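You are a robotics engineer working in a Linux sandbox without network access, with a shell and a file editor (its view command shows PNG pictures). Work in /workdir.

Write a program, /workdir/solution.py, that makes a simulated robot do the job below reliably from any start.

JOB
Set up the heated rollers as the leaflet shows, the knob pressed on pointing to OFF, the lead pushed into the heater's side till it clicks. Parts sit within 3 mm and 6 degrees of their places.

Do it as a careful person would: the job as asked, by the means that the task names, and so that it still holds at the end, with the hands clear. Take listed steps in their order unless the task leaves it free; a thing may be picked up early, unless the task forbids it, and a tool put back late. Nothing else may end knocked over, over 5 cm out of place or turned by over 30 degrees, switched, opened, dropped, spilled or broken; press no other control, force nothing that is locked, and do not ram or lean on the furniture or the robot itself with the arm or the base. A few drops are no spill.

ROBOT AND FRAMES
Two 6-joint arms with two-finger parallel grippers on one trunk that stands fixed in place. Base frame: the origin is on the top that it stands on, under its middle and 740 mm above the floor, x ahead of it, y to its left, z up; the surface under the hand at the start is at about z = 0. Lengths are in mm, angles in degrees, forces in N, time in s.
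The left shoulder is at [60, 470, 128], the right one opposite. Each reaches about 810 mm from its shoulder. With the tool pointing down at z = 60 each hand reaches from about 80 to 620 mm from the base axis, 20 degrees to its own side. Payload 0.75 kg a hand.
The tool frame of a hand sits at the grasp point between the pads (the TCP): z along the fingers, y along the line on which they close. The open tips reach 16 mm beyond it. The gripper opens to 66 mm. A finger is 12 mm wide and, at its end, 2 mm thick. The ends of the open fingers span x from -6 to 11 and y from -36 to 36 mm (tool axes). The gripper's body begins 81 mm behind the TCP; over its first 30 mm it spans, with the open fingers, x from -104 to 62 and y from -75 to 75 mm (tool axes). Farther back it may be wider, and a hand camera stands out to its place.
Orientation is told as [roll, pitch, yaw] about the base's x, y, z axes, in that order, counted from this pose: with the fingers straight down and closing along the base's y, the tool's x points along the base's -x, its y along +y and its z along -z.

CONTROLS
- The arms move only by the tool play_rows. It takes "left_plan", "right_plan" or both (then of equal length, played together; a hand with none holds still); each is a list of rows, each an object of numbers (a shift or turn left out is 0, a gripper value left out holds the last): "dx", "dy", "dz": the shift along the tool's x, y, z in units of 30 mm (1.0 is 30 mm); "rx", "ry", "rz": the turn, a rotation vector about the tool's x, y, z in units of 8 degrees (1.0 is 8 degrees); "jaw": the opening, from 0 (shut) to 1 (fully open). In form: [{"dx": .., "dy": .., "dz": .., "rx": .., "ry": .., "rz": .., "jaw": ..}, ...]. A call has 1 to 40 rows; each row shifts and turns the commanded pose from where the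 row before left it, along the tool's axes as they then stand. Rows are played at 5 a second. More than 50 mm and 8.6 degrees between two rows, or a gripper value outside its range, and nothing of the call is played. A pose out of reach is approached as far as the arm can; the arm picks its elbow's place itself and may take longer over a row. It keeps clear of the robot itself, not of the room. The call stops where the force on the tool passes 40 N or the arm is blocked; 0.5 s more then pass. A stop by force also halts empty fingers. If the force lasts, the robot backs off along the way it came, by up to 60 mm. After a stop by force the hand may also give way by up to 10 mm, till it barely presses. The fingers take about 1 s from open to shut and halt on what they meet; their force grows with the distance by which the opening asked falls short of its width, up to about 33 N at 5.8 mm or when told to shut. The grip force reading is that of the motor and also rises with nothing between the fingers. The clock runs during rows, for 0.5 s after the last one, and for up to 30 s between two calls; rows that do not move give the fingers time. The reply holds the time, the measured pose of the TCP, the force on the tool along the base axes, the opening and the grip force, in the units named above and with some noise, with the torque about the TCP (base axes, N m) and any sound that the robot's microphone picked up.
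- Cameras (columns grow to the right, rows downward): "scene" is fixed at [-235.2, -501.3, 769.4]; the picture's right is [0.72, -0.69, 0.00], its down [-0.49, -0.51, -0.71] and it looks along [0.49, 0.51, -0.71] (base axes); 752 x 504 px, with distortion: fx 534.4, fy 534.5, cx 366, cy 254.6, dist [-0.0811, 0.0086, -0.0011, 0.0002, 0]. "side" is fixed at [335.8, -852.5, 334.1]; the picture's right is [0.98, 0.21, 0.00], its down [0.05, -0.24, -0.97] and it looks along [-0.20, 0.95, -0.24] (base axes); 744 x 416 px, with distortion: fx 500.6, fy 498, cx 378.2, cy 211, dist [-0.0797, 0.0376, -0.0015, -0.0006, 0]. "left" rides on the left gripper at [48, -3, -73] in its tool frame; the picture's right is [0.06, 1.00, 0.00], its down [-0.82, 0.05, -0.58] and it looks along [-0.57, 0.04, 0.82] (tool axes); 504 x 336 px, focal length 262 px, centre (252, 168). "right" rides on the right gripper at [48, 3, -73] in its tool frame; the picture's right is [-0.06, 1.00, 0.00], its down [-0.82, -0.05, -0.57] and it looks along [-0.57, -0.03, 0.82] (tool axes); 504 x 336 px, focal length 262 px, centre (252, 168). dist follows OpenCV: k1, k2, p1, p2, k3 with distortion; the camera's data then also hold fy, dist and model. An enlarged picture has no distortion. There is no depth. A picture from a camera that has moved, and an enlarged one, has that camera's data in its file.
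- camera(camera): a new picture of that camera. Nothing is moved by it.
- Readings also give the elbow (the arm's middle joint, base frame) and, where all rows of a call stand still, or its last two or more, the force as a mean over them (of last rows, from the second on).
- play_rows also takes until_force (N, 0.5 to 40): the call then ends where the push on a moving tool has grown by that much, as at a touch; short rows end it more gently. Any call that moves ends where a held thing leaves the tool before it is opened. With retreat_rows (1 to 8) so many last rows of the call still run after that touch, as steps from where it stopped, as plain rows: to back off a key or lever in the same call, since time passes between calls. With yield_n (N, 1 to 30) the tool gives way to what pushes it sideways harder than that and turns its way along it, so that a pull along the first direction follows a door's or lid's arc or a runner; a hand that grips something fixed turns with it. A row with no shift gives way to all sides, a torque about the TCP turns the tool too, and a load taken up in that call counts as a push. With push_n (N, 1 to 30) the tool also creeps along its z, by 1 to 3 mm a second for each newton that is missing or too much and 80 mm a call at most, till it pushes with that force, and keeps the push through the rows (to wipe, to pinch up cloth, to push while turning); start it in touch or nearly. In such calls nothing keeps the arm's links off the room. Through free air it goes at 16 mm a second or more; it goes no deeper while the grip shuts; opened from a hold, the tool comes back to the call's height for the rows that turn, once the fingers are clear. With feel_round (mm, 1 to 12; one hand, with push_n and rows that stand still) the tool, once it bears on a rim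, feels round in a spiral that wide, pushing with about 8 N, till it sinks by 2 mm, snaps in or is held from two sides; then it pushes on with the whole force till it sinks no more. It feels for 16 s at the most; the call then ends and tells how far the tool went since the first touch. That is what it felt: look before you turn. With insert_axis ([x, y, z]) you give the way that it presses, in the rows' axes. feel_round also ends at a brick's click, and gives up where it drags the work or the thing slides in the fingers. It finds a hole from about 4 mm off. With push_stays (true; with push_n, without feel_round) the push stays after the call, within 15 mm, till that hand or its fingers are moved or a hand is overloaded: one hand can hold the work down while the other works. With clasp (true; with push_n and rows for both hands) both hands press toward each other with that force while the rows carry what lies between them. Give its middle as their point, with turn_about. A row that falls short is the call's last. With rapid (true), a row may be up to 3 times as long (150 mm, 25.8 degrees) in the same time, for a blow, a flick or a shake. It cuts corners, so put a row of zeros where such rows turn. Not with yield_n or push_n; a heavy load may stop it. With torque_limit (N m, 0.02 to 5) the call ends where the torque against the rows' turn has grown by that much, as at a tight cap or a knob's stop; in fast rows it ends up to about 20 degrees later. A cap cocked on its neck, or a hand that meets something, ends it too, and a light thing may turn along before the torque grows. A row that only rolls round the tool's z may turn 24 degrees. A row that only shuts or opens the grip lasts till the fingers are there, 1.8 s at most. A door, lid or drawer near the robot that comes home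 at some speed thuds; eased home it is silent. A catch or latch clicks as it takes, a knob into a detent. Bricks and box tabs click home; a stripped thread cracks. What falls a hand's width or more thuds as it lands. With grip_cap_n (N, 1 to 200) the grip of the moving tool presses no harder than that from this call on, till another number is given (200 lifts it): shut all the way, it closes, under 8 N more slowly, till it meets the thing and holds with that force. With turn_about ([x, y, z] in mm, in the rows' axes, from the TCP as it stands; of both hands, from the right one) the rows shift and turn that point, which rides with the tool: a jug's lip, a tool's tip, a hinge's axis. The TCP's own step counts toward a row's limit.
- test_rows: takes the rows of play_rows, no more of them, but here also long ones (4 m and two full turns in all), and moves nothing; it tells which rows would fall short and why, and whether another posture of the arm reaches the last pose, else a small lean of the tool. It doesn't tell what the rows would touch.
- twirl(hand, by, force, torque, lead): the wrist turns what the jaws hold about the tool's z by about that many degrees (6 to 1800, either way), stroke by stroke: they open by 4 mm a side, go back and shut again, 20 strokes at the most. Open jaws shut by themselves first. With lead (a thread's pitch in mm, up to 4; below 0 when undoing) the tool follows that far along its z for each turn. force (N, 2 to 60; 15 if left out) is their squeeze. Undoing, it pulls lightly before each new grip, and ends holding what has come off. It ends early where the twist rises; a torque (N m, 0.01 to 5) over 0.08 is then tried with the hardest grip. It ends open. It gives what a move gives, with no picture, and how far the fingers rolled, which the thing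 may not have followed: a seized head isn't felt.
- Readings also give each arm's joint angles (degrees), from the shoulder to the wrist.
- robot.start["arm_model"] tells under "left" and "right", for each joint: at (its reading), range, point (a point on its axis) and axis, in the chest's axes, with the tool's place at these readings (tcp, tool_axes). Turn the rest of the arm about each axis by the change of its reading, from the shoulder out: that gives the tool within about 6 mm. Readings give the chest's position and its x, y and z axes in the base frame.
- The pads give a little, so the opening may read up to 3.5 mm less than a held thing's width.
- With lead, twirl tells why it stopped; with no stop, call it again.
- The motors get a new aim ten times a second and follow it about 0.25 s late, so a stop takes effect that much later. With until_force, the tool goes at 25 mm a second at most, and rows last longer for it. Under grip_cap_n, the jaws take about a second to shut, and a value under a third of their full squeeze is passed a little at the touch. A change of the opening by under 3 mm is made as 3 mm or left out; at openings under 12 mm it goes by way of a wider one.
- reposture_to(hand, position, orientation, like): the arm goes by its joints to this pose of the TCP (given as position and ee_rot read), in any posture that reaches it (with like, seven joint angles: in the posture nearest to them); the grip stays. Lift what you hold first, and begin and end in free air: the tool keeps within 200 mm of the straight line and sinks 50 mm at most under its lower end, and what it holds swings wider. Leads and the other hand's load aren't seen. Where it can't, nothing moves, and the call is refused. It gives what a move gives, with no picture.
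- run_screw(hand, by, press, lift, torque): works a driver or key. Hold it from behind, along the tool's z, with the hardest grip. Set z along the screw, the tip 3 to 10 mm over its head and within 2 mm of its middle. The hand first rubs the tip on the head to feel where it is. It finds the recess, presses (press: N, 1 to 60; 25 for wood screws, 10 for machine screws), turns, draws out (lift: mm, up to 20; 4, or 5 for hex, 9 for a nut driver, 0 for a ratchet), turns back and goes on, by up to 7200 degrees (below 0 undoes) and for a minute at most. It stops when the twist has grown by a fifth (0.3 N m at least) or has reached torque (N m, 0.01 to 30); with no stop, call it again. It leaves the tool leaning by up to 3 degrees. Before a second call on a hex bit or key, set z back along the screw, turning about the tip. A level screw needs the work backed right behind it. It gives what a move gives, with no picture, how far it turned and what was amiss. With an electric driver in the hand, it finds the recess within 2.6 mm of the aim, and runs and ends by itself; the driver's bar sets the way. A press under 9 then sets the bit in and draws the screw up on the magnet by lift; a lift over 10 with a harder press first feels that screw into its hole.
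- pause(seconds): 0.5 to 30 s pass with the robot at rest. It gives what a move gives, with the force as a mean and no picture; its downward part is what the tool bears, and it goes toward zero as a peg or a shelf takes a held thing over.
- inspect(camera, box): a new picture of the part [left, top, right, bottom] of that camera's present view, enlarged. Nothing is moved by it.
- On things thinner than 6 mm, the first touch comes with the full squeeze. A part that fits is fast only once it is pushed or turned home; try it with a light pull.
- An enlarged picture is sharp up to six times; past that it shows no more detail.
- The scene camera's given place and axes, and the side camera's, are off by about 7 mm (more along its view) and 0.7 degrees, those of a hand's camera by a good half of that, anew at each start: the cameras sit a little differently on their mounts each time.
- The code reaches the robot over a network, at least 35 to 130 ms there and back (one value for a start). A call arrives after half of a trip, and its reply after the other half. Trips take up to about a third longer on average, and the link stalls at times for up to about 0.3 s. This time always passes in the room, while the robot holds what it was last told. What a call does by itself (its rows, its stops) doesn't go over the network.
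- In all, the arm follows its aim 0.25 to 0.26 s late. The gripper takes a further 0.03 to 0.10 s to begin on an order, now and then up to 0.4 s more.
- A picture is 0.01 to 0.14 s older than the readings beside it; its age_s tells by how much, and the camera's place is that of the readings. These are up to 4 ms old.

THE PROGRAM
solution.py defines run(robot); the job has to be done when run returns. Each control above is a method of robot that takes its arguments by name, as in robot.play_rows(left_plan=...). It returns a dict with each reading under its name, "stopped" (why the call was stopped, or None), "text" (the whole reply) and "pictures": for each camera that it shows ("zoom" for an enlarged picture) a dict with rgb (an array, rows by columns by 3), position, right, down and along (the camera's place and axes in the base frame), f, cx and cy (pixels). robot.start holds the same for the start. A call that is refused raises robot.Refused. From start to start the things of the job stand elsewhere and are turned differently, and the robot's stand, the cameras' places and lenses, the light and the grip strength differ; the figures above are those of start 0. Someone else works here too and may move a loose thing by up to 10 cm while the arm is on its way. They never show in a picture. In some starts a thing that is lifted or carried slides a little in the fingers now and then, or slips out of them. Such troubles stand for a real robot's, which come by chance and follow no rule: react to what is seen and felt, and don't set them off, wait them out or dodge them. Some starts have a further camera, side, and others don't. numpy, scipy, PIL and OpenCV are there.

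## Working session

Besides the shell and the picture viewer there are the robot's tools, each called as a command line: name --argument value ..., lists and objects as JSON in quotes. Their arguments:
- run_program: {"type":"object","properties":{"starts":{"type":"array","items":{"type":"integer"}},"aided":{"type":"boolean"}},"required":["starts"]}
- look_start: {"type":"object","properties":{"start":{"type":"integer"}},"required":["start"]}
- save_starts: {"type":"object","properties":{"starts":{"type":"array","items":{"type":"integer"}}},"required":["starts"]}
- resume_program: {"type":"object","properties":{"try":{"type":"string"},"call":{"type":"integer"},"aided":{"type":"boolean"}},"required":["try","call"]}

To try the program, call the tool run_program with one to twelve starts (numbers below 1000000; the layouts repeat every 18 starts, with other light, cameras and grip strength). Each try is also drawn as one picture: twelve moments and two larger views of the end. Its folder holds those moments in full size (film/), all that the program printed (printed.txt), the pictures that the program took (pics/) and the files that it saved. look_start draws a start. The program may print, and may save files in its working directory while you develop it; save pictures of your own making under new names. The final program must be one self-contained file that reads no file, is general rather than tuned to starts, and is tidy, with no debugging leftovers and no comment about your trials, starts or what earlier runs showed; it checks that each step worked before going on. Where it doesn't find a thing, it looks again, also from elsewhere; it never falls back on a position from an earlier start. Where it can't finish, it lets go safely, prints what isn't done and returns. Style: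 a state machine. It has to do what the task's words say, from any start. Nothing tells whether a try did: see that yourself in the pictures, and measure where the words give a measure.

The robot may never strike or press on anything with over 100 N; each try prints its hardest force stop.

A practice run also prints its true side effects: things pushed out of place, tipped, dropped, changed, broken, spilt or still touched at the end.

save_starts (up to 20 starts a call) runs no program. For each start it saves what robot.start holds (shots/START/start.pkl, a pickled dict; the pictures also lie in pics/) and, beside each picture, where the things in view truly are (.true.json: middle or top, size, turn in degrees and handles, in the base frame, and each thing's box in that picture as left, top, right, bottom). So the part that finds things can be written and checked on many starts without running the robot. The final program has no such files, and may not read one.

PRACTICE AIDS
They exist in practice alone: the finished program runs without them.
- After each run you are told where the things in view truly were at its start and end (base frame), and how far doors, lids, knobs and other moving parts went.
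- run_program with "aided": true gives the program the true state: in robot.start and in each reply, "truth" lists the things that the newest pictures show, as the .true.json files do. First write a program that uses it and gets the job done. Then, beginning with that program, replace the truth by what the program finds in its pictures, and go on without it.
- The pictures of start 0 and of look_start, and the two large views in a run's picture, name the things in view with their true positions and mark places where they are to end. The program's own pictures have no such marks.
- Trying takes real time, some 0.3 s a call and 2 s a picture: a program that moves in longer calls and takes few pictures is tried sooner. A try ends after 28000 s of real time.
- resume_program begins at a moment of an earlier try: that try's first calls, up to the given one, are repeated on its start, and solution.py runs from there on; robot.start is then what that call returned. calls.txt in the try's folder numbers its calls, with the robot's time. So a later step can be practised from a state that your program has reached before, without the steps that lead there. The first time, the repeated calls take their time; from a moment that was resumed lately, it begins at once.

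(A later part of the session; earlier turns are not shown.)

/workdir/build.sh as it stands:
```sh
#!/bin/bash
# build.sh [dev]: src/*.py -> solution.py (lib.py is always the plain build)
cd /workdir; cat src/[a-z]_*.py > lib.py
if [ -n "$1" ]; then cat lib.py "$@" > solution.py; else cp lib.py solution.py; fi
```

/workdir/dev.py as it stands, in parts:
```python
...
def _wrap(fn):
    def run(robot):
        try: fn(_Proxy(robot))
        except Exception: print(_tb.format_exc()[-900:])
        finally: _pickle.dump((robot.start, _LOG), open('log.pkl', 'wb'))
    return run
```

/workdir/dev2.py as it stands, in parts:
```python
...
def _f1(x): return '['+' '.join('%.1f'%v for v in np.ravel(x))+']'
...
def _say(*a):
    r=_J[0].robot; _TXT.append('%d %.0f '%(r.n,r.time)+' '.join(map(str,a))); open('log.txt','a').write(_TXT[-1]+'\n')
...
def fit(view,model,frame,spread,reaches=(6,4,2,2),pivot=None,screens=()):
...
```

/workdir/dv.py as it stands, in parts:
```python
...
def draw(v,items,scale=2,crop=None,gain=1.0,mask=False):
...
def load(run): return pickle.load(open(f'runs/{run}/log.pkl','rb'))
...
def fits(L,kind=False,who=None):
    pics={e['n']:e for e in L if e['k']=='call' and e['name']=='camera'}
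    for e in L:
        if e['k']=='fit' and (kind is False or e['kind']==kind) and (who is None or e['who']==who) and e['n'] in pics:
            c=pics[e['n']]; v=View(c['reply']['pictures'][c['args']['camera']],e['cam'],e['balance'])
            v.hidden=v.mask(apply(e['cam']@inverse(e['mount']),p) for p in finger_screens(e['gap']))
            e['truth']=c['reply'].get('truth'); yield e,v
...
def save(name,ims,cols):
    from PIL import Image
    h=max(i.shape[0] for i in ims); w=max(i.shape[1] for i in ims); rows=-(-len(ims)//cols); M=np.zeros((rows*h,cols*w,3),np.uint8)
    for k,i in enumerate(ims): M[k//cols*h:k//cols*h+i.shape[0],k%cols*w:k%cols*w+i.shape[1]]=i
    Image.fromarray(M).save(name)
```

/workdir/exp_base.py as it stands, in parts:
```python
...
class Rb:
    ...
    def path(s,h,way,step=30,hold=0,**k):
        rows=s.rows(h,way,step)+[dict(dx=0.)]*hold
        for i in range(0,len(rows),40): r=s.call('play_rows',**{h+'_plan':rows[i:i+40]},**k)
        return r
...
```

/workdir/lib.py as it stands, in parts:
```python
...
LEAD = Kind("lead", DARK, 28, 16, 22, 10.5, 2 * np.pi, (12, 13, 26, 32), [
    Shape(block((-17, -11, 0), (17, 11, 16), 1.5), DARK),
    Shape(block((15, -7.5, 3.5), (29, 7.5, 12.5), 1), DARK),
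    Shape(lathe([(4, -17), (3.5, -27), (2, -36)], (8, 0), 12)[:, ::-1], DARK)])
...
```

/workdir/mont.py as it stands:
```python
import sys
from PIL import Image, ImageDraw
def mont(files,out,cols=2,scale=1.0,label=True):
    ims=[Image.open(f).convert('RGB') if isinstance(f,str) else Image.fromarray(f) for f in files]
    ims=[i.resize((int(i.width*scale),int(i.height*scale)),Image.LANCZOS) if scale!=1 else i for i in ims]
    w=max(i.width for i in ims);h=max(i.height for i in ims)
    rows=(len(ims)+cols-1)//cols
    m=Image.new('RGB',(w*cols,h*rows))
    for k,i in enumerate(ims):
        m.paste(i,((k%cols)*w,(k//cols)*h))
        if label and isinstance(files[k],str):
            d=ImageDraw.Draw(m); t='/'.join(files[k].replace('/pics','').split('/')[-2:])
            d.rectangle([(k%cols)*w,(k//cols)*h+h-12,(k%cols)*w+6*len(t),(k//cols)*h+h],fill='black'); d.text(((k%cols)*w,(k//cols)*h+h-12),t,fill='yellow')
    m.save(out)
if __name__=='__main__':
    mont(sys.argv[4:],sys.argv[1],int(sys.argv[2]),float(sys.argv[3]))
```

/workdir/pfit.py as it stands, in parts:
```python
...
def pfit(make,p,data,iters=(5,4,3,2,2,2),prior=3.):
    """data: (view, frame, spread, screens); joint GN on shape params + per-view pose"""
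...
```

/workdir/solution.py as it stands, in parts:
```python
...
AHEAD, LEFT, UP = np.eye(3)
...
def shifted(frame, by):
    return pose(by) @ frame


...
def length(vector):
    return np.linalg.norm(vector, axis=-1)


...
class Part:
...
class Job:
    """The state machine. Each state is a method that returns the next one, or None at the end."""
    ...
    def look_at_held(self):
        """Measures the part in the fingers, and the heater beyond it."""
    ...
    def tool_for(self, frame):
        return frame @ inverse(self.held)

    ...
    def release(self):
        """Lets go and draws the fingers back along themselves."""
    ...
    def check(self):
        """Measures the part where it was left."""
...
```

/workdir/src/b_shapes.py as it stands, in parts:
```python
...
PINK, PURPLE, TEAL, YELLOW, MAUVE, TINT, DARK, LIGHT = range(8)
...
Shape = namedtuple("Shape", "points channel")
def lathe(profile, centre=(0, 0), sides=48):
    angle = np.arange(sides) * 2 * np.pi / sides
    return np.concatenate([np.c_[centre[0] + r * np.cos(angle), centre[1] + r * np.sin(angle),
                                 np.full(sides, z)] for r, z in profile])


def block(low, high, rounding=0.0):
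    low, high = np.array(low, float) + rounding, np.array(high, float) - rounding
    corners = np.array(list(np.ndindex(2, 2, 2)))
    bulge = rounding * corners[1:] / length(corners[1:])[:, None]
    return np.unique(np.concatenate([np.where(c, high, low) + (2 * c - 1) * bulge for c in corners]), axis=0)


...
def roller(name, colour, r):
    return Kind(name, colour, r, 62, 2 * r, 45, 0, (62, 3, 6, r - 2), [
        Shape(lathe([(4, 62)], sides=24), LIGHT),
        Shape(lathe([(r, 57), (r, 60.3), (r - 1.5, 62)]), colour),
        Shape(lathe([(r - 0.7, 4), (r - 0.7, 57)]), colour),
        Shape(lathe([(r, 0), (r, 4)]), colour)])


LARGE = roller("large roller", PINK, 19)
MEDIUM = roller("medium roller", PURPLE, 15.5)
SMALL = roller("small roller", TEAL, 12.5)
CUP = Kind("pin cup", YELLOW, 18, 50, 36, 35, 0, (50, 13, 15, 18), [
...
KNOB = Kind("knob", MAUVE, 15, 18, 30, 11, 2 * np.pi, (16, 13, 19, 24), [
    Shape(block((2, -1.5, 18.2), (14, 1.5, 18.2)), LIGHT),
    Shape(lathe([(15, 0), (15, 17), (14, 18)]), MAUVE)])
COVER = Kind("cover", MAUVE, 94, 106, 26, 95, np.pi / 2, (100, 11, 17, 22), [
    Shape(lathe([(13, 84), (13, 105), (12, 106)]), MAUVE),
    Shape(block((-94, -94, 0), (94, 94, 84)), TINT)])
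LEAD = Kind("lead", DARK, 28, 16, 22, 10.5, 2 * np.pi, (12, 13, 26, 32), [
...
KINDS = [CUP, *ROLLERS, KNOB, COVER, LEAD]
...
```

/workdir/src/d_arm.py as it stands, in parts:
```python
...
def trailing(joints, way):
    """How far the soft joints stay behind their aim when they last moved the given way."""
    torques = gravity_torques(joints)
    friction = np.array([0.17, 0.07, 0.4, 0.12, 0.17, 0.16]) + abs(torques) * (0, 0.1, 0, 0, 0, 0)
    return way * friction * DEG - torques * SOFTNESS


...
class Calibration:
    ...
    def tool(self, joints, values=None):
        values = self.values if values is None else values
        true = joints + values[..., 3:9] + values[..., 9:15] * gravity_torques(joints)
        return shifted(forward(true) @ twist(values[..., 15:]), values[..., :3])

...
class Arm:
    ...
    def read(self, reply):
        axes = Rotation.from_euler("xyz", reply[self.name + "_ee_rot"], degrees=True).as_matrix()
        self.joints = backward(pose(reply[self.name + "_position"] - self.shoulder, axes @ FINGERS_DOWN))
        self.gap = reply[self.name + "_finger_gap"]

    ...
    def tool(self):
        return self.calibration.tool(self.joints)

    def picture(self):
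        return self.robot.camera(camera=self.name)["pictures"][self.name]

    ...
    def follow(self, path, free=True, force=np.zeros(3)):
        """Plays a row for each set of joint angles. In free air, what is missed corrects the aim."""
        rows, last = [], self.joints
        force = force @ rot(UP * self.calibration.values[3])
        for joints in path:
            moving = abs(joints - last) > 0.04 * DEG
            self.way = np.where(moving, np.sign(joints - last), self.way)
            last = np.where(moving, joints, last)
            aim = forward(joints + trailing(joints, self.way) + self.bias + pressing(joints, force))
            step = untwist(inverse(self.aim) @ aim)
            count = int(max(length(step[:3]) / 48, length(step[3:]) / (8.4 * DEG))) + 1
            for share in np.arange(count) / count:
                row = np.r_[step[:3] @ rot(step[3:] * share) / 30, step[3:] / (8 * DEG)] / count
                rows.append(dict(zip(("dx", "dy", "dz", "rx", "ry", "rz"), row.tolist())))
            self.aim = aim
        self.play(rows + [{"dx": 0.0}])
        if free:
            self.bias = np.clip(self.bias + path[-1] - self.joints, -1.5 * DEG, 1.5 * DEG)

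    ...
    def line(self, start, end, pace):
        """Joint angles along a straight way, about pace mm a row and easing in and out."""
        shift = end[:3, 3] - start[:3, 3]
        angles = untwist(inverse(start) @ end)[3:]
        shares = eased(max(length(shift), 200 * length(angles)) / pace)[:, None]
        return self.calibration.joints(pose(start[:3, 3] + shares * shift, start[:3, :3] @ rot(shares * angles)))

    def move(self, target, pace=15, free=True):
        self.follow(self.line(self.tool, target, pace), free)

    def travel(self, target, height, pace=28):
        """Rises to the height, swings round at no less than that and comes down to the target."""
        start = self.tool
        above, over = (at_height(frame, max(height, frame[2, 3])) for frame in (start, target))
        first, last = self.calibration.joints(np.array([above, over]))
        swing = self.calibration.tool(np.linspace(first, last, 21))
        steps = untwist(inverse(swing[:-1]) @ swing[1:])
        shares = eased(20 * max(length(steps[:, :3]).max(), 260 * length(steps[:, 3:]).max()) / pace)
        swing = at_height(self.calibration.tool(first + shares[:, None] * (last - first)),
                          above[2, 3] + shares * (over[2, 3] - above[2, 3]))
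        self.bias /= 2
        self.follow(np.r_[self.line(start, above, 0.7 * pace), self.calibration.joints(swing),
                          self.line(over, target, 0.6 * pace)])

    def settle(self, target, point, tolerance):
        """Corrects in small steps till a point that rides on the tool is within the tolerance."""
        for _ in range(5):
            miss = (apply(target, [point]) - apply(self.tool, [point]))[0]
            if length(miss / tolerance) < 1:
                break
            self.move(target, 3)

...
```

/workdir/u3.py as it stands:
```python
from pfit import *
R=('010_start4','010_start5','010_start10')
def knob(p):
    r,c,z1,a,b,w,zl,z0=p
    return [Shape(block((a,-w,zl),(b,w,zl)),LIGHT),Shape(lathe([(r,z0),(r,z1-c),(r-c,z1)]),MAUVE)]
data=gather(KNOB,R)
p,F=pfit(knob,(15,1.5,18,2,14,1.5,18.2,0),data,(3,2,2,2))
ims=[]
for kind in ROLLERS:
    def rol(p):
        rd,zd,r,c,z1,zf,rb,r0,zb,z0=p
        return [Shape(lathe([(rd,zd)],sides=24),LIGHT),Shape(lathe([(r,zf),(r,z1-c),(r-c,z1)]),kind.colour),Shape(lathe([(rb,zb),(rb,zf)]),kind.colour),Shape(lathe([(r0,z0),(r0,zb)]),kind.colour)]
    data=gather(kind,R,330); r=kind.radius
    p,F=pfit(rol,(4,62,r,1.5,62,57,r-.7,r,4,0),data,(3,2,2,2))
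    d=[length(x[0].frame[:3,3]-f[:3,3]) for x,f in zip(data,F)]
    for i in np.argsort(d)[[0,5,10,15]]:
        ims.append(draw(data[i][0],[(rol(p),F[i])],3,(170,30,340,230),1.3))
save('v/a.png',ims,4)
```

View /workdir/v/a.png

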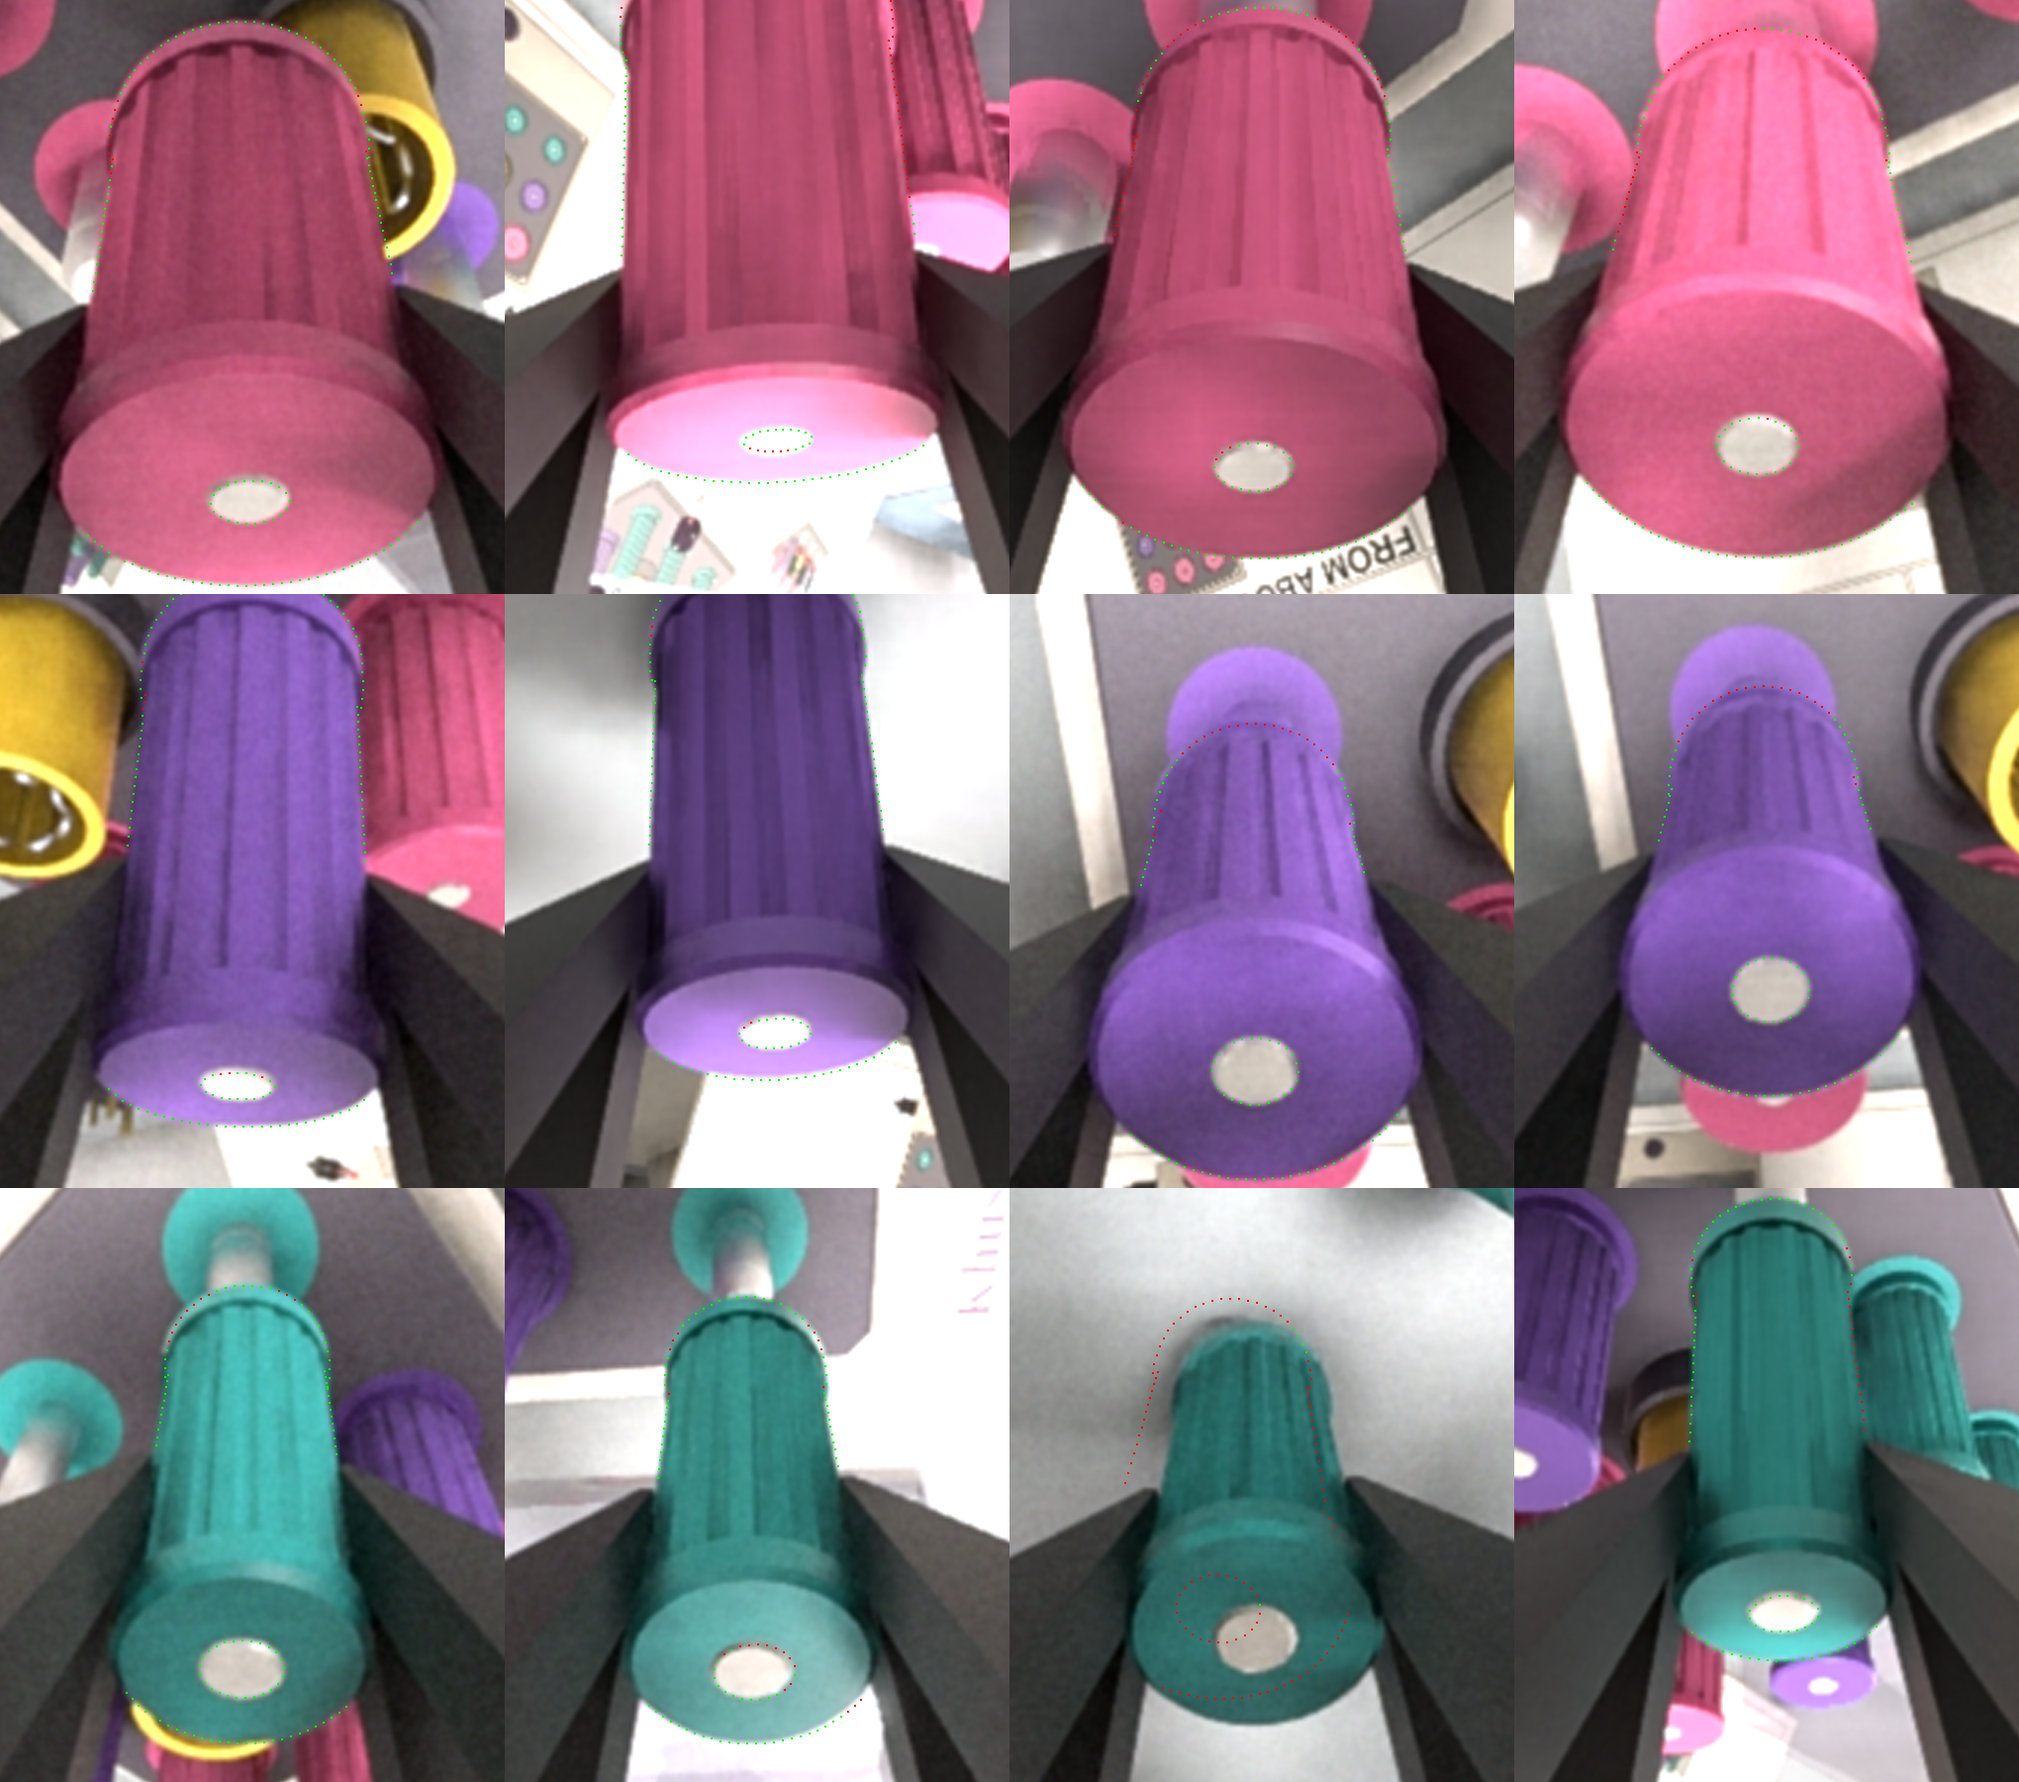

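```bash
cd /workdir
python - <<'E'
import re
def sub(f,a,b,n=1):
    s=open(f).read(); assert a in s,(f,a); open(f,'w').write(s.replace(a,b,n))
f='src/b_shapes.py'
sub(f,'''        Shape(lathe([(r, 57), (r, 60.3), (r - 1.5, 62)]), colour),
        Shape(lathe([(r - 0.7, 4), (r - 0.7, 57)]), colour),''','''        Shape(lathe([(r, 56.7), (r, 60.7), (r - 1.3, 62)]), colour),
        Shape(lathe([(r - 1, 4), (r - 1, 56.7)]), colour),''')
sub(f,'PURPLE, 15.5)','PURPLE, 15.4)'); sub(f,'TEAL, 12.5)','TEAL, 12.4)')
sub(f,'''    Shape(block((2, -1.5, 18.2), (14, 1.5, 18.2)), LIGHT),
    Shape(lathe([(15, 0), (15, 17), (14, 18)]), MAUVE)])''','''    Shape(block((2, -1.6, 18.3), (13.6, 1.6, 18.3)), LIGHT),
    Shape(lathe([(14.8, 1), (14.8, 16.6), (13.4, 18)]), MAUVE)])''')
sub(f,'''94, 106, 26, 95, np.pi / 2, (100, 11, 17, 22), [
    Shape(lathe([(13, 84), (13, 105), (12, 106)]), MAUVE),
    Shape(block((-94, -94, 0), (94, 94, 84)), TINT)])''','''94, 106, 28, 93, np.pi / 2, (100, 11, 17, 22), [
    Shape(lathe([(13.8, 81), (13.8, 103.7), (11.7, 106)]), MAUVE),
    Shape(block((-94, -94, 0), (94, 94, 81.5), 3), TINT)])''')
f='src/d_arm.py'
sub(f,'self.bias + path[-1] - self.joints, -1.5','self.bias + 0.45 * (path[-1] - self.joints), -1.5')
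sub(f,'[0.17, 0.07, 0.4, 0.12, 0.17, 0.16]','[0.14, 0.05, 0.35, 0.1, 0.13, 0.12]')
sub(f,'        self.bias /= 2\n','')
E
cat > res.py <<'E'
import sys,pickle,base64,zlib,subprocess,numpy as np
# res.py "RUN:CALL,RUN:CALL" extra.py...  -> solution.py that resumes at a choose state (picked by matching joint readings)
S=[]
for rc in sys.argv[1].split(','):
    run,n=rc.split(':'); st,L=pickle.load(open(f'runs/{run}/log.pkl','rb'))
    snap=[e for e in L if e['k']=='state' and e['n']==int(n) and e['name']=='choose'][0]['snap']
    last=[e for e in L if e['k']=='call' and e['n']<=int(n) and 'time' in e['reply']][-1]['reply']
    st=dict(st); st['pictures']={h:dict(st['pictures'][h],rgb=np.zeros((336,504,3),np.uint8)) for h in('left','right')}
    S.append((st,snap,np.r_[last['left_position'],last['right_position']],int(n)))
blob=base64.b64encode(zlib.compress(pickle.dumps(S))).decode()
open('/tmp/res_part.py','w').write('''
import base64,zlib
_S=_pickle.loads(zlib.decompress(base64.b64decode("%s")))
def _resumed(robot):
    r=robot.pause(seconds=.5)
    st,snap,_,n=min(_S,key=lambda s:length(s[2]-np.r_[r['left_position'],r['right_position']]))
    robot.start=st; robot.n=n+1; j=Job(robot); _J[0]=j
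    j.heater=snap['heater']; j.parts=[Part(KINDS[k],f,s) for k,f,s in snap['parts']]; j.arm=j.arms[snap['arm']]
    for a,d,c in zip(j.arms,snap['arms'],snap['cal']):
        a.__dict__.update(d); a.calibration.values,a.calibration.sightings=c; a.read(r)
    if '_experiment' in globals(): return _experiment(j)
    j.survey=lambda: j.choose
    j.run()
run=_wrap(_resumed)
'''%blob)
subprocess.run(['./build.sh','dev.py','dev2.py',*sys.argv[2:],'/tmp/res_part.py'])
E
sed -i 's/def run(robot):\n        try/XX/; s/        try: fn(_Proxy(robot))/        robot = _Proxy(robot)\n        try: fn(robot)/' dev.py
cat > x1.py <<'E'

def _T(j,name):
    j.arm.picture()
    H=[t for t in j.robot.start['truth'] if t['name']=='roller heater'][0]; H=np.array(H['centre'])*[1,1,0]
    return [(t['name'],_f1(t['centre']-H),t.get('yaw'),t.get('tilt')) for t in j.robot.truth if t['name'] in (name,'roller heater')]
def _experiment(j):
    st=j.choose
    while st!=j.insert: st=st()
    arm,goal=j.arm,j.move.goal
    at=lambda x,y,z: j.tool_for(shifted(goal,np.array([x,y,z],float)))
    arm.move(at(0,0,20),10); j.look_at_held(); arm.move(at(0,0,12),3); arm.settle(at(0,0,12),j.held[:3,3],np.array([.8,.8,2])); j.look_at_held()
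    arm.move(at(0,0,-2),2,False); _say(_T(j,'clear cover')); j.look_at_held()
    for x,y in ((3,3),(-3,3),(-3,-3),(3,-3),(6,0),(-6,0),(0,6),(0,-6),(0,0)):
        arm.move(at(x,y,-2),2,False); _say(x,y,_T(j,'clear cover'))
    j.look_at_held()
    st=j.release
    while st!=j.insert: st=st()
    arm,goal=j.arm,j.move.goal
    for d in (60,40,24,16):
        arm.move(at(0,-d,0),6); j.look_at_held()
    arm.settle(at(0,-15,0),j.held[:3,3],np.array([.6,2,.6])); _say(_T(j,'lead connector'))
    arm.move(at(0,-7,0),2,False); _say(_T(j,'lead connector'))
    for force in (5,10,15,20,25,30):
        d=-((arm.tool@j.held)[1,3]-goal[1,3])
        arm.follow(arm.line(arm.tool,at(0,-d+3,0),1),False,force*LEFT); _say(_T(j,'lead connector'))
        if 'snap' in arm.heard or 'click' in arm.heard: break
    j.look_at_held(); j.release(); j.check()
E
python res.py 010_start4:370,010_start10:383 x1.py; python -c "import solution"
```

```text
(no output)
```

resume_program --try "010_start4" --call 370 --aided true

```text
start 4: the program ran to its end; ended at 648 s after 112 calls; force stops 0; side effects: none; picture: runs/011_start4/film.png
truly, at the start (base frame, mm): large heated roller middle [231.0, -130.0, 31.0], turned 140.0 degrees; large heated roller middle [91.0, -118.0, 31.0], turned 122.0 degrees; large heated roller middle [290.0, -209.0, 31.0], turned 97.0 degrees; medium heated roller middle [52.0, -219.0, 31.0], turned 102.0 degrees; medium heated roller middle [15.0, -144.0, 31.0], turned 88.0 degrees; small heated roller middle [356.0, -125.0, 31.0], turned 49.0 degrees; small heated roller middle [404.0, -202.0, 31.0], turned -159.0 degrees; small heated roller middle [351.0, -196.0, 31.0], turned 124.0 degrees; pin cup middle [87.0, 22.0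, 25.0], turned 7.0 degrees; clear cover middle [337.0, 393.0, 53.0], turned -20.0 degrees; heat knob middle [134.0, 231.0, 9.0], turned 84.0 degrees; lead connector middle [174.0, -184.0, 8.0], turned -7.0 degrees; roller heater middle [303.0, 20.0, 46.0], turned -90.0 degrees; roller leaflet middle [583.0, 21.0, 133.0], turned -90.0 degrees; heater lead middle [308.0, -370.0, 3.0]; wide-tooth comb middle [284.0, -442.0, 19.0], turned -90.0 degrees
truly, at the end (base frame, mm): large heated roller middle [388.0, -38.0, 83.0], turned 140.0 degrees; large heated roller middle [389.0, 78.0, 83.0], turned 164.0 degrees; large heated roller middle [389.0, 20.0, 83.0], turned 92.0 degrees; medium heated roller middle [330.0, -37.0, 83.0], turned 4.0 degrees; medium heated roller middle [331.0, 79.0, 83.0], turned 77.0 degrees; small heated roller middle [272.0, -37.0, 83.0], turned 85.0 degrees; small heated roller middle [273.0, 21.0, 83.0], turned -128.0 degrees; small heated roller middle [273.0, 79.0, 83.0], turned 141.0 degrees; pin cup middle [331.0, 21.0, 77.0], turned -70.0 degrees; clear cover middle [331.0, 21.0, 97.0], turned -90.0 degrees; heat knob middle [196.0, -28.0, 53.0], turned -90.0 degrees; lead connector middle [207.0, -98.0, 25.0], turned -1.0 degrees; roller heater middle [303.0, 21.0, 46.0], turned -90.0 degrees; heater lead middle [323.0, -326.0, 6.0]; drinking straw middle [303.0, 740.0, 84.0], turned 90.0 degrees; wide-tooth comb middle [284.0, -442.0, 19.0], turned -90.0 degrees
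```

```bash
cd /workdir; cut -c1-190 runs/011_start4/log.txt; cat runs/011_start4/printed.txt
```

```text
371 525 CHOOSE
371 525    cover [32.4 369.1 0.0] seat 0 left cost 0.5 tilt 8 q [-58.4 30.6 61.1 -0.1 81.6 17.7]
371 525 APPROACH
374 532     sight_heater sup 0.00 n 0 at tool [0.0 0.0 0.0 0.0 0.0 0.0]
374 532     look cover sup 0.97 seen 0.61 [0.7 5.5 -1.2 0.6 -0.2 0.4] T-me [1.1 -1.1 1.2] tilt 0 yaw -0
376 534     sight_heater sup 0.00 n 0 at tool [0.0 0.0 0.0 0.0 0.0 0.0]
376 534     look cover sup 0.98 seen 0.61 [-1.2 -0.9 -1.3 0.5 -0.2 -0.2] T-me [2.2 -0.2 1.3] tilt 0 yaw -0
376 534 GRIP
382 541       gap 26.9 32.8
383 542       mv to goal [2.5 373.2 -33.1] lag [-2.2 -0.1 -1.8]
384 542     look_at_held cover sup 0.93 seen 0.47 [-0.4 1.2 -2.6 0.6 -0.2 -0.8] T-me [3.0 0.2 1.7] tilt 0 yaw 1
384 542     sight_heater sup 0.00 n 0 at tool [0.0 0.0 0.0 0.0 0.0 0.0]
384 542 CARRY
385 548       mv to goal [-1.2 -1.8 80.8] lag [-1.2 -1.8 -2.2]
386 548     look_at_held cover sup 0.56 seen 0.46 [-0.2 0.8 0.2 0.3 0.0 0.2] T-me [-0.9 0.2 -0.0] tilt 0 yaw 1
386 548     sight_heater sup 0.88 n 130 at tool [1.5 -0.5 0.1 -0.2 0.3 0.1]
387 550       mv to goal [-0.1 -0.4 82.3] lag [0.1 -1.1 -0.9]
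388 552       mv to goal [1.1 1.3 20.0] lag [1.1 1.3 -0.0]
389 552     look_at_held cover sup 0.80 seen 0.47 [0.1 -0.6 -0.0 -0.4 0.0 0.2] T-me [-0.1 0.4 0.0] tilt 0 yaw 1
389 552     sight_heater sup 0.76 n 126 at tool [-0.1 0.3 -0.3 -0.2 0.0 0.0]
390 553       mv to goal [-0.3 -0.5 10.4] lag [-0.3 -0.5 -1.6]
391 554       mv to goal [-0.5 1.5 10.7] lag [-0.5 1.5 -1.3]
392 555       mv to goal [-1.6 -1.1 12.8] lag [-1.6 -1.1 0.8]
393 556       mv to goal [1.0 -0.6 14.6] lag [1.0 -0.6 2.6]
394 557       mv to goal [-0.6 -0.0 13.3] lag [-0.6 -0.0 1.3]
395 558       mv to goal [-0.5 0.9 10.5] lag [-0.5 0.9 -1.5]
396 558     look_at_held cover sup 0.73 seen 0.49 [-1.0 3.8 -0.5 2.7 0.7 -1.6] T-me [0.8 -0.9 0.1] tilt 1 yaw 2
396 558     sight_heater sup 0.66 n 103 at tool [0.0 -0.1 0.1 -0.0 0.1 -0.1]
397 560       push to goal [1.4 -1.3 6.0] lag [1.4 -1.3 8.0] rot [-0.5 -0.5 -1.1] F [5.1 -7.6 5.2] 
398 560 [('clear cover', '[28.0 0.0 103.0]', -89.0, 0), ('roller heater', '[0.0 0.0 46.0]', -90.0, 0)]
399 560     look_at_held cover sup 0.80 seen 0.48 [-1.0 0.8 0.5 0.2 0.5 1.2] T-me [-0.3 0.2 -0.4] tilt 0 yaw 1
399 560     sight_heater sup 0.64 n 98 at tool [-0.5 -0.0 -0.3 -0.3 -0.2 0.1]
400 562       push to goal [0.9 -0.2 0.8] lag [-2.1 -3.2 2.8] rot [-0.5 -0.1 -0.4] F [-4.4 5.9 1.9] 
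401 562 3 3 [('clear cover', '[29.0 1.0 97.0]', -90.0, 0), ('roller heater', '[0.0 0.0 46.0]', -90.0, 0)]
402 563       push to goal [-0.5 0.7 0.6] lag [2.5 -2.3 2.6] rot [-0.4 -0.3 -0.7] F [7.0 -12.4 1.0] 
403 563 -3 3 [('clear cover', '[27.0 1.0 97.0]', -90.0, 0), ('roller heater', '[0.0 0.0 46.0]', -90.0, 0)]
404 565       push to goal [-0.5 -0.8 0.8] lag [2.5 2.2 2.8] rot [-0.1 -0.2 -0.3] F [-5.7 10.8 -1.3] 
405 565 -3 -3 [('clear cover', '[28.0 -1.0 97.0]', -90.0, 0), ('roller heater', '[0.0 0.0 46.0]', -90.0, 0)]
406 566       push to goal [0.4 -0.7 0.8] lag [-2.6 2.3 2.8] rot [0.3 0.1 -0.7] F [-9.3 13.4 -2.0] 
407 566 3 -3 [('clear cover', '[29.0 -1.0 97.0]', -90.0, 0), ('roller heater', '[0.0 0.0 46.0]', -90.0, 0)]
408 568       push to goal [0.1 -1.0 0.6] lag [-5.9 -1.0 2.6] rot [0.0 0.3 -0.8] F [-8.8 11.0 2.5] 
409 568 6 0 [('clear cover', '[29.0 -1.0 97.0]', -90.0, 0), ('roller heater', '[0.0 0.0 46.0]', -90.0, 0)]
410 570       push to goal [-0.8 0.4 2.0] lag [5.2 0.4 4.0] rot [-0.5 -0.5 -0.3] F [6.2 -8.8 -2.0] 
411 570 -6 0 [('clear cover', '[27.0 1.0 99.0]', -89.0, 1), ('roller heater', '[0.0 0.0 46.0]', -90.0, 0)]
412 571       push to goal [-1.5 0.9 2.4] lag [-1.5 -5.1 4.4] rot [-0.9 -0.4 -0.8] F [6.9 -13.2 1.3] 
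413 571 0 6 [('clear cover', '[27.0 2.0 99.0]', -90.0, 1), ('roller heater', '[0.0 0.0 46.0]', -90.0, 0)]
414 573       push to goal [0.7 -1.6 1.6] lag [0.7 4.4 3.6] rot [0.1 -0.1 -0.9] F [-8.3 15.1 0.3] 
415 573 0 -6 [('clear cover', '[29.0 -1.0 98.0]', -90.0, 1), ('roller heater', '[0.0 0.0 46.0]', -90.0, 0)]
416 574       push to goal [-0.1 -0.5 0.9] lag [-0.1 -0.5 2.9] rot [-0.4 -0.3 -0.3] F [4.9 -10.0 -0.2] 
417 574 0 0 [('clear cover', '[28.0 0.0 97.0]', -89.0, 0), ('roller heater', '[0.0 0.0 46.0]', -90.0, 0)]
418 574     look_at_held cover sup 0.75 seen 0.48 [0.1 0.5 0.1 0.3 -0.1 0.4] T-me [0.3 -0.2 -1.0] tilt 0 yaw 1
418 574     sight_heater sup 0.68 n 98 at tool [-0.1 0.1 0.0 -0.2 0.1 -0.1]
418 574 RELEASE
419 576       push to goal [0.1 0.1 1.2] lag [-0.0 0.1 0.2] rot [-0.0 -0.0 -0.0] F [3.6 -7.6 -3.4] 
422 580 CHECK
423 580     sight_heater sup 0.90 n 127 at tool [1.4 0.9 -0.1 -0.2 0.2 0.0]
423 580     check cover sup 0.78 seen 0.61 [0.6 0.1 0.6 -0.3 -0.2 0.6] T-me [-0.4 -0.4 -0.6] tilt 0 yaw 0
423 580    RESULT cover 0 T-me [0.0 0.0 0.0] tilt 0 yaw 1
423 580 CHOOSE
423 580    lead [-127.6 -214.2 0.0] seat 0 right cost 6.3 tilt 22 q [63.4 7.1 123.4 20.3 29.0 -41.6]
423 580 APPROACH
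427 590     sight_heater sup 0.47 n 37 at tool [-2.8 -1.7 -2.7 -0.5 0.3 0.2]
427 590     look lead sup 0.89 seen 0.96 [-2.0 2.7 -0.7 -0.1 -0.0 0.4] T-me [-0.0 1.5 0.7] tilt 90 yaw -1
429 593     sight_heater sup 0.31 n 26 at tool [-2.0 -1.2 -5.1 -0.6 0.2 0.3]
429 593     look lead sup 0.67 seen 1.00 [0.5 4.5 -4.1 0.1 -0.0 0.0] T-me [-0.6 -3.0 4.1] tilt 90 yaw -1
429 593 SEARCH
432 598     sight_heater sup 0.59 n 88 at tool [-1.3 -9.6 6.8 0.1 -0.4 0.3]
435 602     sight_heater sup 0.72 n 88 at tool [-0.7 -7.1 7.7 -0.1 -0.2 0.0]
435 602 CHOOSE
435 602    lead [-128.7 -209.1 0.0] seat 0 right cost 6.3 tilt 22 q [63.3 7.0 123.5 20.4 29.1 -41.8]
435 602 APPROACH
438 607     sight_heater sup 0.46 n 37 at tool [-2.9 -1.9 -3.3 -0.4 0.6 0.3]
438 607     look lead sup 0.93 seen 0.93 [-2.0 -2.4 -0.8 -0.1 0.0 -0.6] T-me [0.9 1.5 0.8] tilt 90 yaw -0
440 610     sight_heater sup 0.31 n 25 at tool [-0.6 -0.9 -4.6 -1.1 -0.1 0.1]
440 610     look lead sup 0.79 seen 1.00 [1.7 6.7 -5.3 -0.4 0.1 -0.0] T-me [-0.7 -5.3 5.3] tilt 90 yaw -0
440 610 GRIP
446 617       gap 20.7 32.8
447 618       mv to goal [-33.4 -84.9 -4.0] lag [0.4 1.1 0.2]
448 618     look_at_held lead sup 0.77 seen 0.75 [-0.2 0.4 -4.5 -0.2 0.3 0.3] T-me [-0.1 -5.5 4.4] tilt 90 yaw -0
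448 618     sight_heater sup 0.13 n 4 at tool [-2.0 -0.6 -4.2 -0.7 0.2 0.3]
448 618 CARRY
449 620       mv to goal [0.4 -31.1 12.4] lag [0.4 -1.1 -1.6]
450 620     look_at_held lead sup 0.64 seen 0.76 [-0.1 -0.4 0.2 -0.3 0.2 0.3] T-me [-0.3 -4.6 4.4] tilt 90 yaw -0
450 620     sight_heater sup 0.54 n 19 at tool [-5.5 -0.2 -2.9 -0.2 0.2 0.3]
451 622       mv to goal [-0.4 -30.3 14.0] lag [-0.2 0.1 -0.2]
452 624       mv to goal [-0.7 -59.3 1.0] lag [-0.7 0.7 1.0]
453 624     look_at_held lead sup 0.63 seen 0.76 [-0.1 0.4 0.9 4.5 0.0 0.5] T-me [0.9 -4.5 2.6] tilt 91 yaw -1
453 624     sight_heater sup 0.43 n 15 at tool [-6.0 0.1 -3.1 -0.0 0.2 0.3]
454 626       mv to goal [1.2 -39.9 0.8] lag [1.2 0.1 0.8]
455 626     look_at_held lead sup 0.53 seen 0.76 [-0.2 0.3 0.9 4.7 0.2 0.6] T-me [-0.0 -4.8 1.8] tilt 86 yaw -1
455 626     sight_heater sup 0.49 n 22 at tool [-4.6 -0.4 -4.4 -0.5 0.3 0.1]
456 627       mv to goal [0.4 -23.7 -0.3] lag [0.4 0.3 -0.3]
457 627     look_at_held lead sup 0.57 seen 0.77 [0.3 -0.2 -2.6 -8.2 0.0 -0.9] T-me [-0.8 -5.3 4.8] tilt 82 yaw -1
457 627     sight_heater sup 0.49 n 25 at tool [-5.1 -0.2 -3.1 -0.2 0.2 0.3]
458 629       mv to goal [-0.2 -16.5 -0.5] lag [-0.2 -0.5 -0.5]
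459 629     look_at_held lead sup 0.65 seen 0.75 [-0.2 0.1 1.7 5.4 -0.1 0.3] T-me [0.3 -4.8 2.3] tilt 89 yaw -1
459 629     sight_heater sup 0.57 n 20 at tool [-5.8 -0.0 -3.2 -0.1 0.2 0.3]
460 631       mv to goal [0.5 -15.2 1.2] lag [0.5 -0.2 1.2]
461 632       mv to goal [0.5 -14.6 0.2] lag [0.5 0.4 0.2]
462 632 [('lead connector', '[-95.0 -132.0 27.0]', -1.0, 84), ('roller heater', '[0.0 0.0 46.0]', -90.0, 0)]
463 634       push to goal [0.4 -6.7 -0.0] lag [0.4 0.3 -0.0] rot [-0.1 -0.2 0.1] F [-1.9 -4.5 0.7] 
464 634 [('lead connector', '[-95.0 -124.0 27.0]', -1.0, 84), ('roller heater', '[0.0 0.0 46.0]', -90.0, 0)]
465 635       push to goal [-0.1 -5.0 -0.2] lag [-0.1 -1.3 -0.2] rot [-0.3 0.1 -0.1] F [-3.3 -8.5 1.7] [0.0 5.0 0.0]
466 635 [('lead connector', '[-95.0 -123.0 26.0]', -1.0, 84), ('roller heater', '[0.0 0.0 46.0]', -90.0, 0)]
467 637       push to goal [-0.2 -3.5 -0.2] lag [-0.2 -1.6 -0.2] rot [-0.2 0.3 -0.2] F [-3.2 -11.8 -0.1] [0.0 10.0 0.0]
468 637 [('lead connector', '[-95.0 -122.0 26.0]', -1.0, 84), ('roller heater', '[0.0 0.0 46.0]', -90.0, 0)]
469 638       push to goal [-0.3 -1.9 -0.5] lag [-0.3 -1.4 -0.5] rot [-0.2 0.2 -0.2] F [-3.3 -12.7 -0.5] [0.0 15.0 0.0]
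470 638 [('lead connector', '[-95.0 -120.0 26.0]', -1.0, 84), ('roller heater', '[0.0 0.0 46.0]', -90.0, 0)]
471 640       push to goal [-0.3 -1.8 -0.5] lag [-0.3 -2.9 -0.5] rot [-0.2 0.2 -0.2] F [-5.7 -22.8 1.5] [0.0 20.0 0.0]
472 640 [('lead connector', '[-95.0 -120.0 26.0]', -1.0, 84), ('roller heater', '[0.0 0.0 46.0]', -90.0, 0)]
473 641       push to goal [-0.3 -1.2 -0.5] lag [-0.3 -2.4 -0.5] rot [-0.1 0.1 -0.3] F [-6.8 -23.4 4.4] [0.0 25.0 0.0]
474 641 [('lead connector', '[-95.0 -119.0 26.0]', -1.0, 84), ('roller heater', '[0.0 0.0 46.0]', -90.0, 0)]
475 643       push to goal [-0.9 0.1 -0.7] lag [-0.9 -1.7 -0.7] rot [-0.1 0.1 -0.2] F [-8.1 -27.6 2.7] [0.0 30.0 0.0]
476 643 [('lead connector', '[-96.0 -118.0 26.0]', -1.0, 84), ('roller heater', '[0.0 1.0 46.0]', -90.0, 0)]
477 643     look_at_held lead sup 0.52 seen 0.75 [-0.1 1.0 1.8 11.5 -0.4 1.1] T-me [0.1 -4.4 -0.1] tilt 84 yaw -2
477 643     sight_heater sup 0.59 n 23 at tool [-5.1 -0.6 -5.3 -0.3 0.3 -0.1]
477 643 RELEASE
478 644       push to goal [-1.3 1.5 1.1] lag [-0.3 0.4 -0.0] rot [0.1 0.1 0.1] F [0.0 1.2 -1.2] 
481 648 CHECK
482 648     sight_heater sup 0.44 n 61 at tool [-5.8 -1.7 -3.2 -0.1 -0.2 0.0]
482 648     check lead sup 0.51 seen 1.00 [-1.3 2.1 -1.9 0.2 0.1 -0.4] T-me [0.3 -7.0 2.9] tilt 88 yaw -1
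482 648    RESULT lead 0 T-me [-1.0 -5.0 1.0] tilt 88 yaw -1
```

View /workdir/runs/011_start4/film.png

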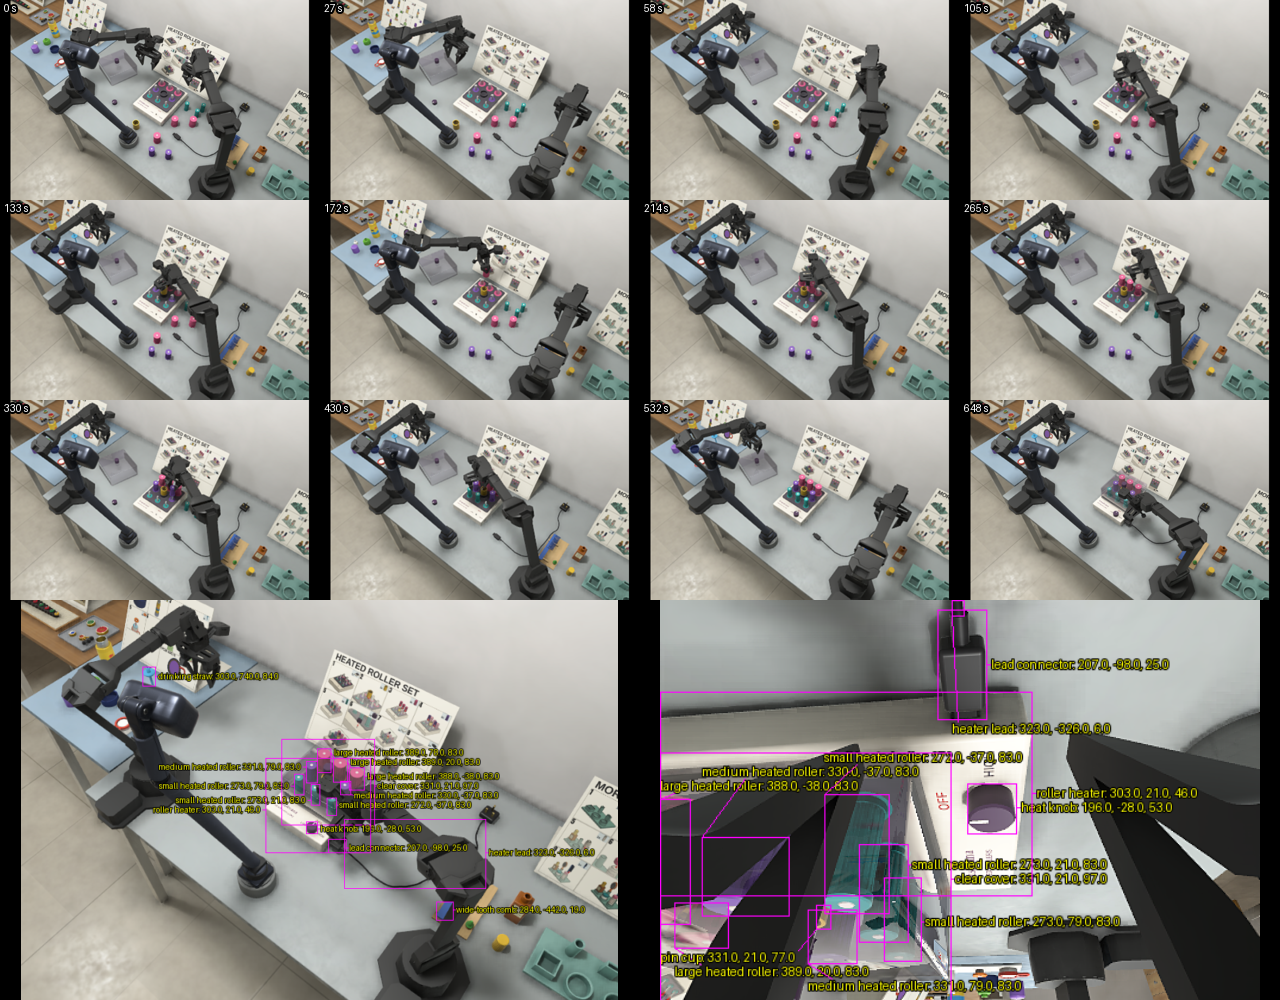

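```bash
cd /workdir && cat > u1.py <<'E'
from dv import *
ims=[]
st,L=load('011_start4')
for e,v in fits(L,'lead'):
    if e['n'] in (427,429,448,450,453,455,457,477,482):
        ims.append(draw(v,[(LEAD.model,e['out'][0])],2,(90,0,420,336),1.6))
save('v/a.png',ims,3)
print([t for t in e['truth'] if 'lead' in t['name']])
E
python u1.py
```

```text
[{'name': 'lead connector', 'centre': [207.0, -98.0, 25.0], 'size': [22.0, 16.0, 46.0], 'yaw': -1.0, 'tilt': 88, 'foot_top_z': [16.0, 33.0]}, {'name': 'heater lead', 'centre': [323.0, -326.0, 6.0], 'corners': [[199.0, -266.0, 5.0], [440.0, -415.0, 2.0], [555.0, -386.0, 9.0], [206.0, -131.0, 26.0]], 'top_z': 26.0}]
```

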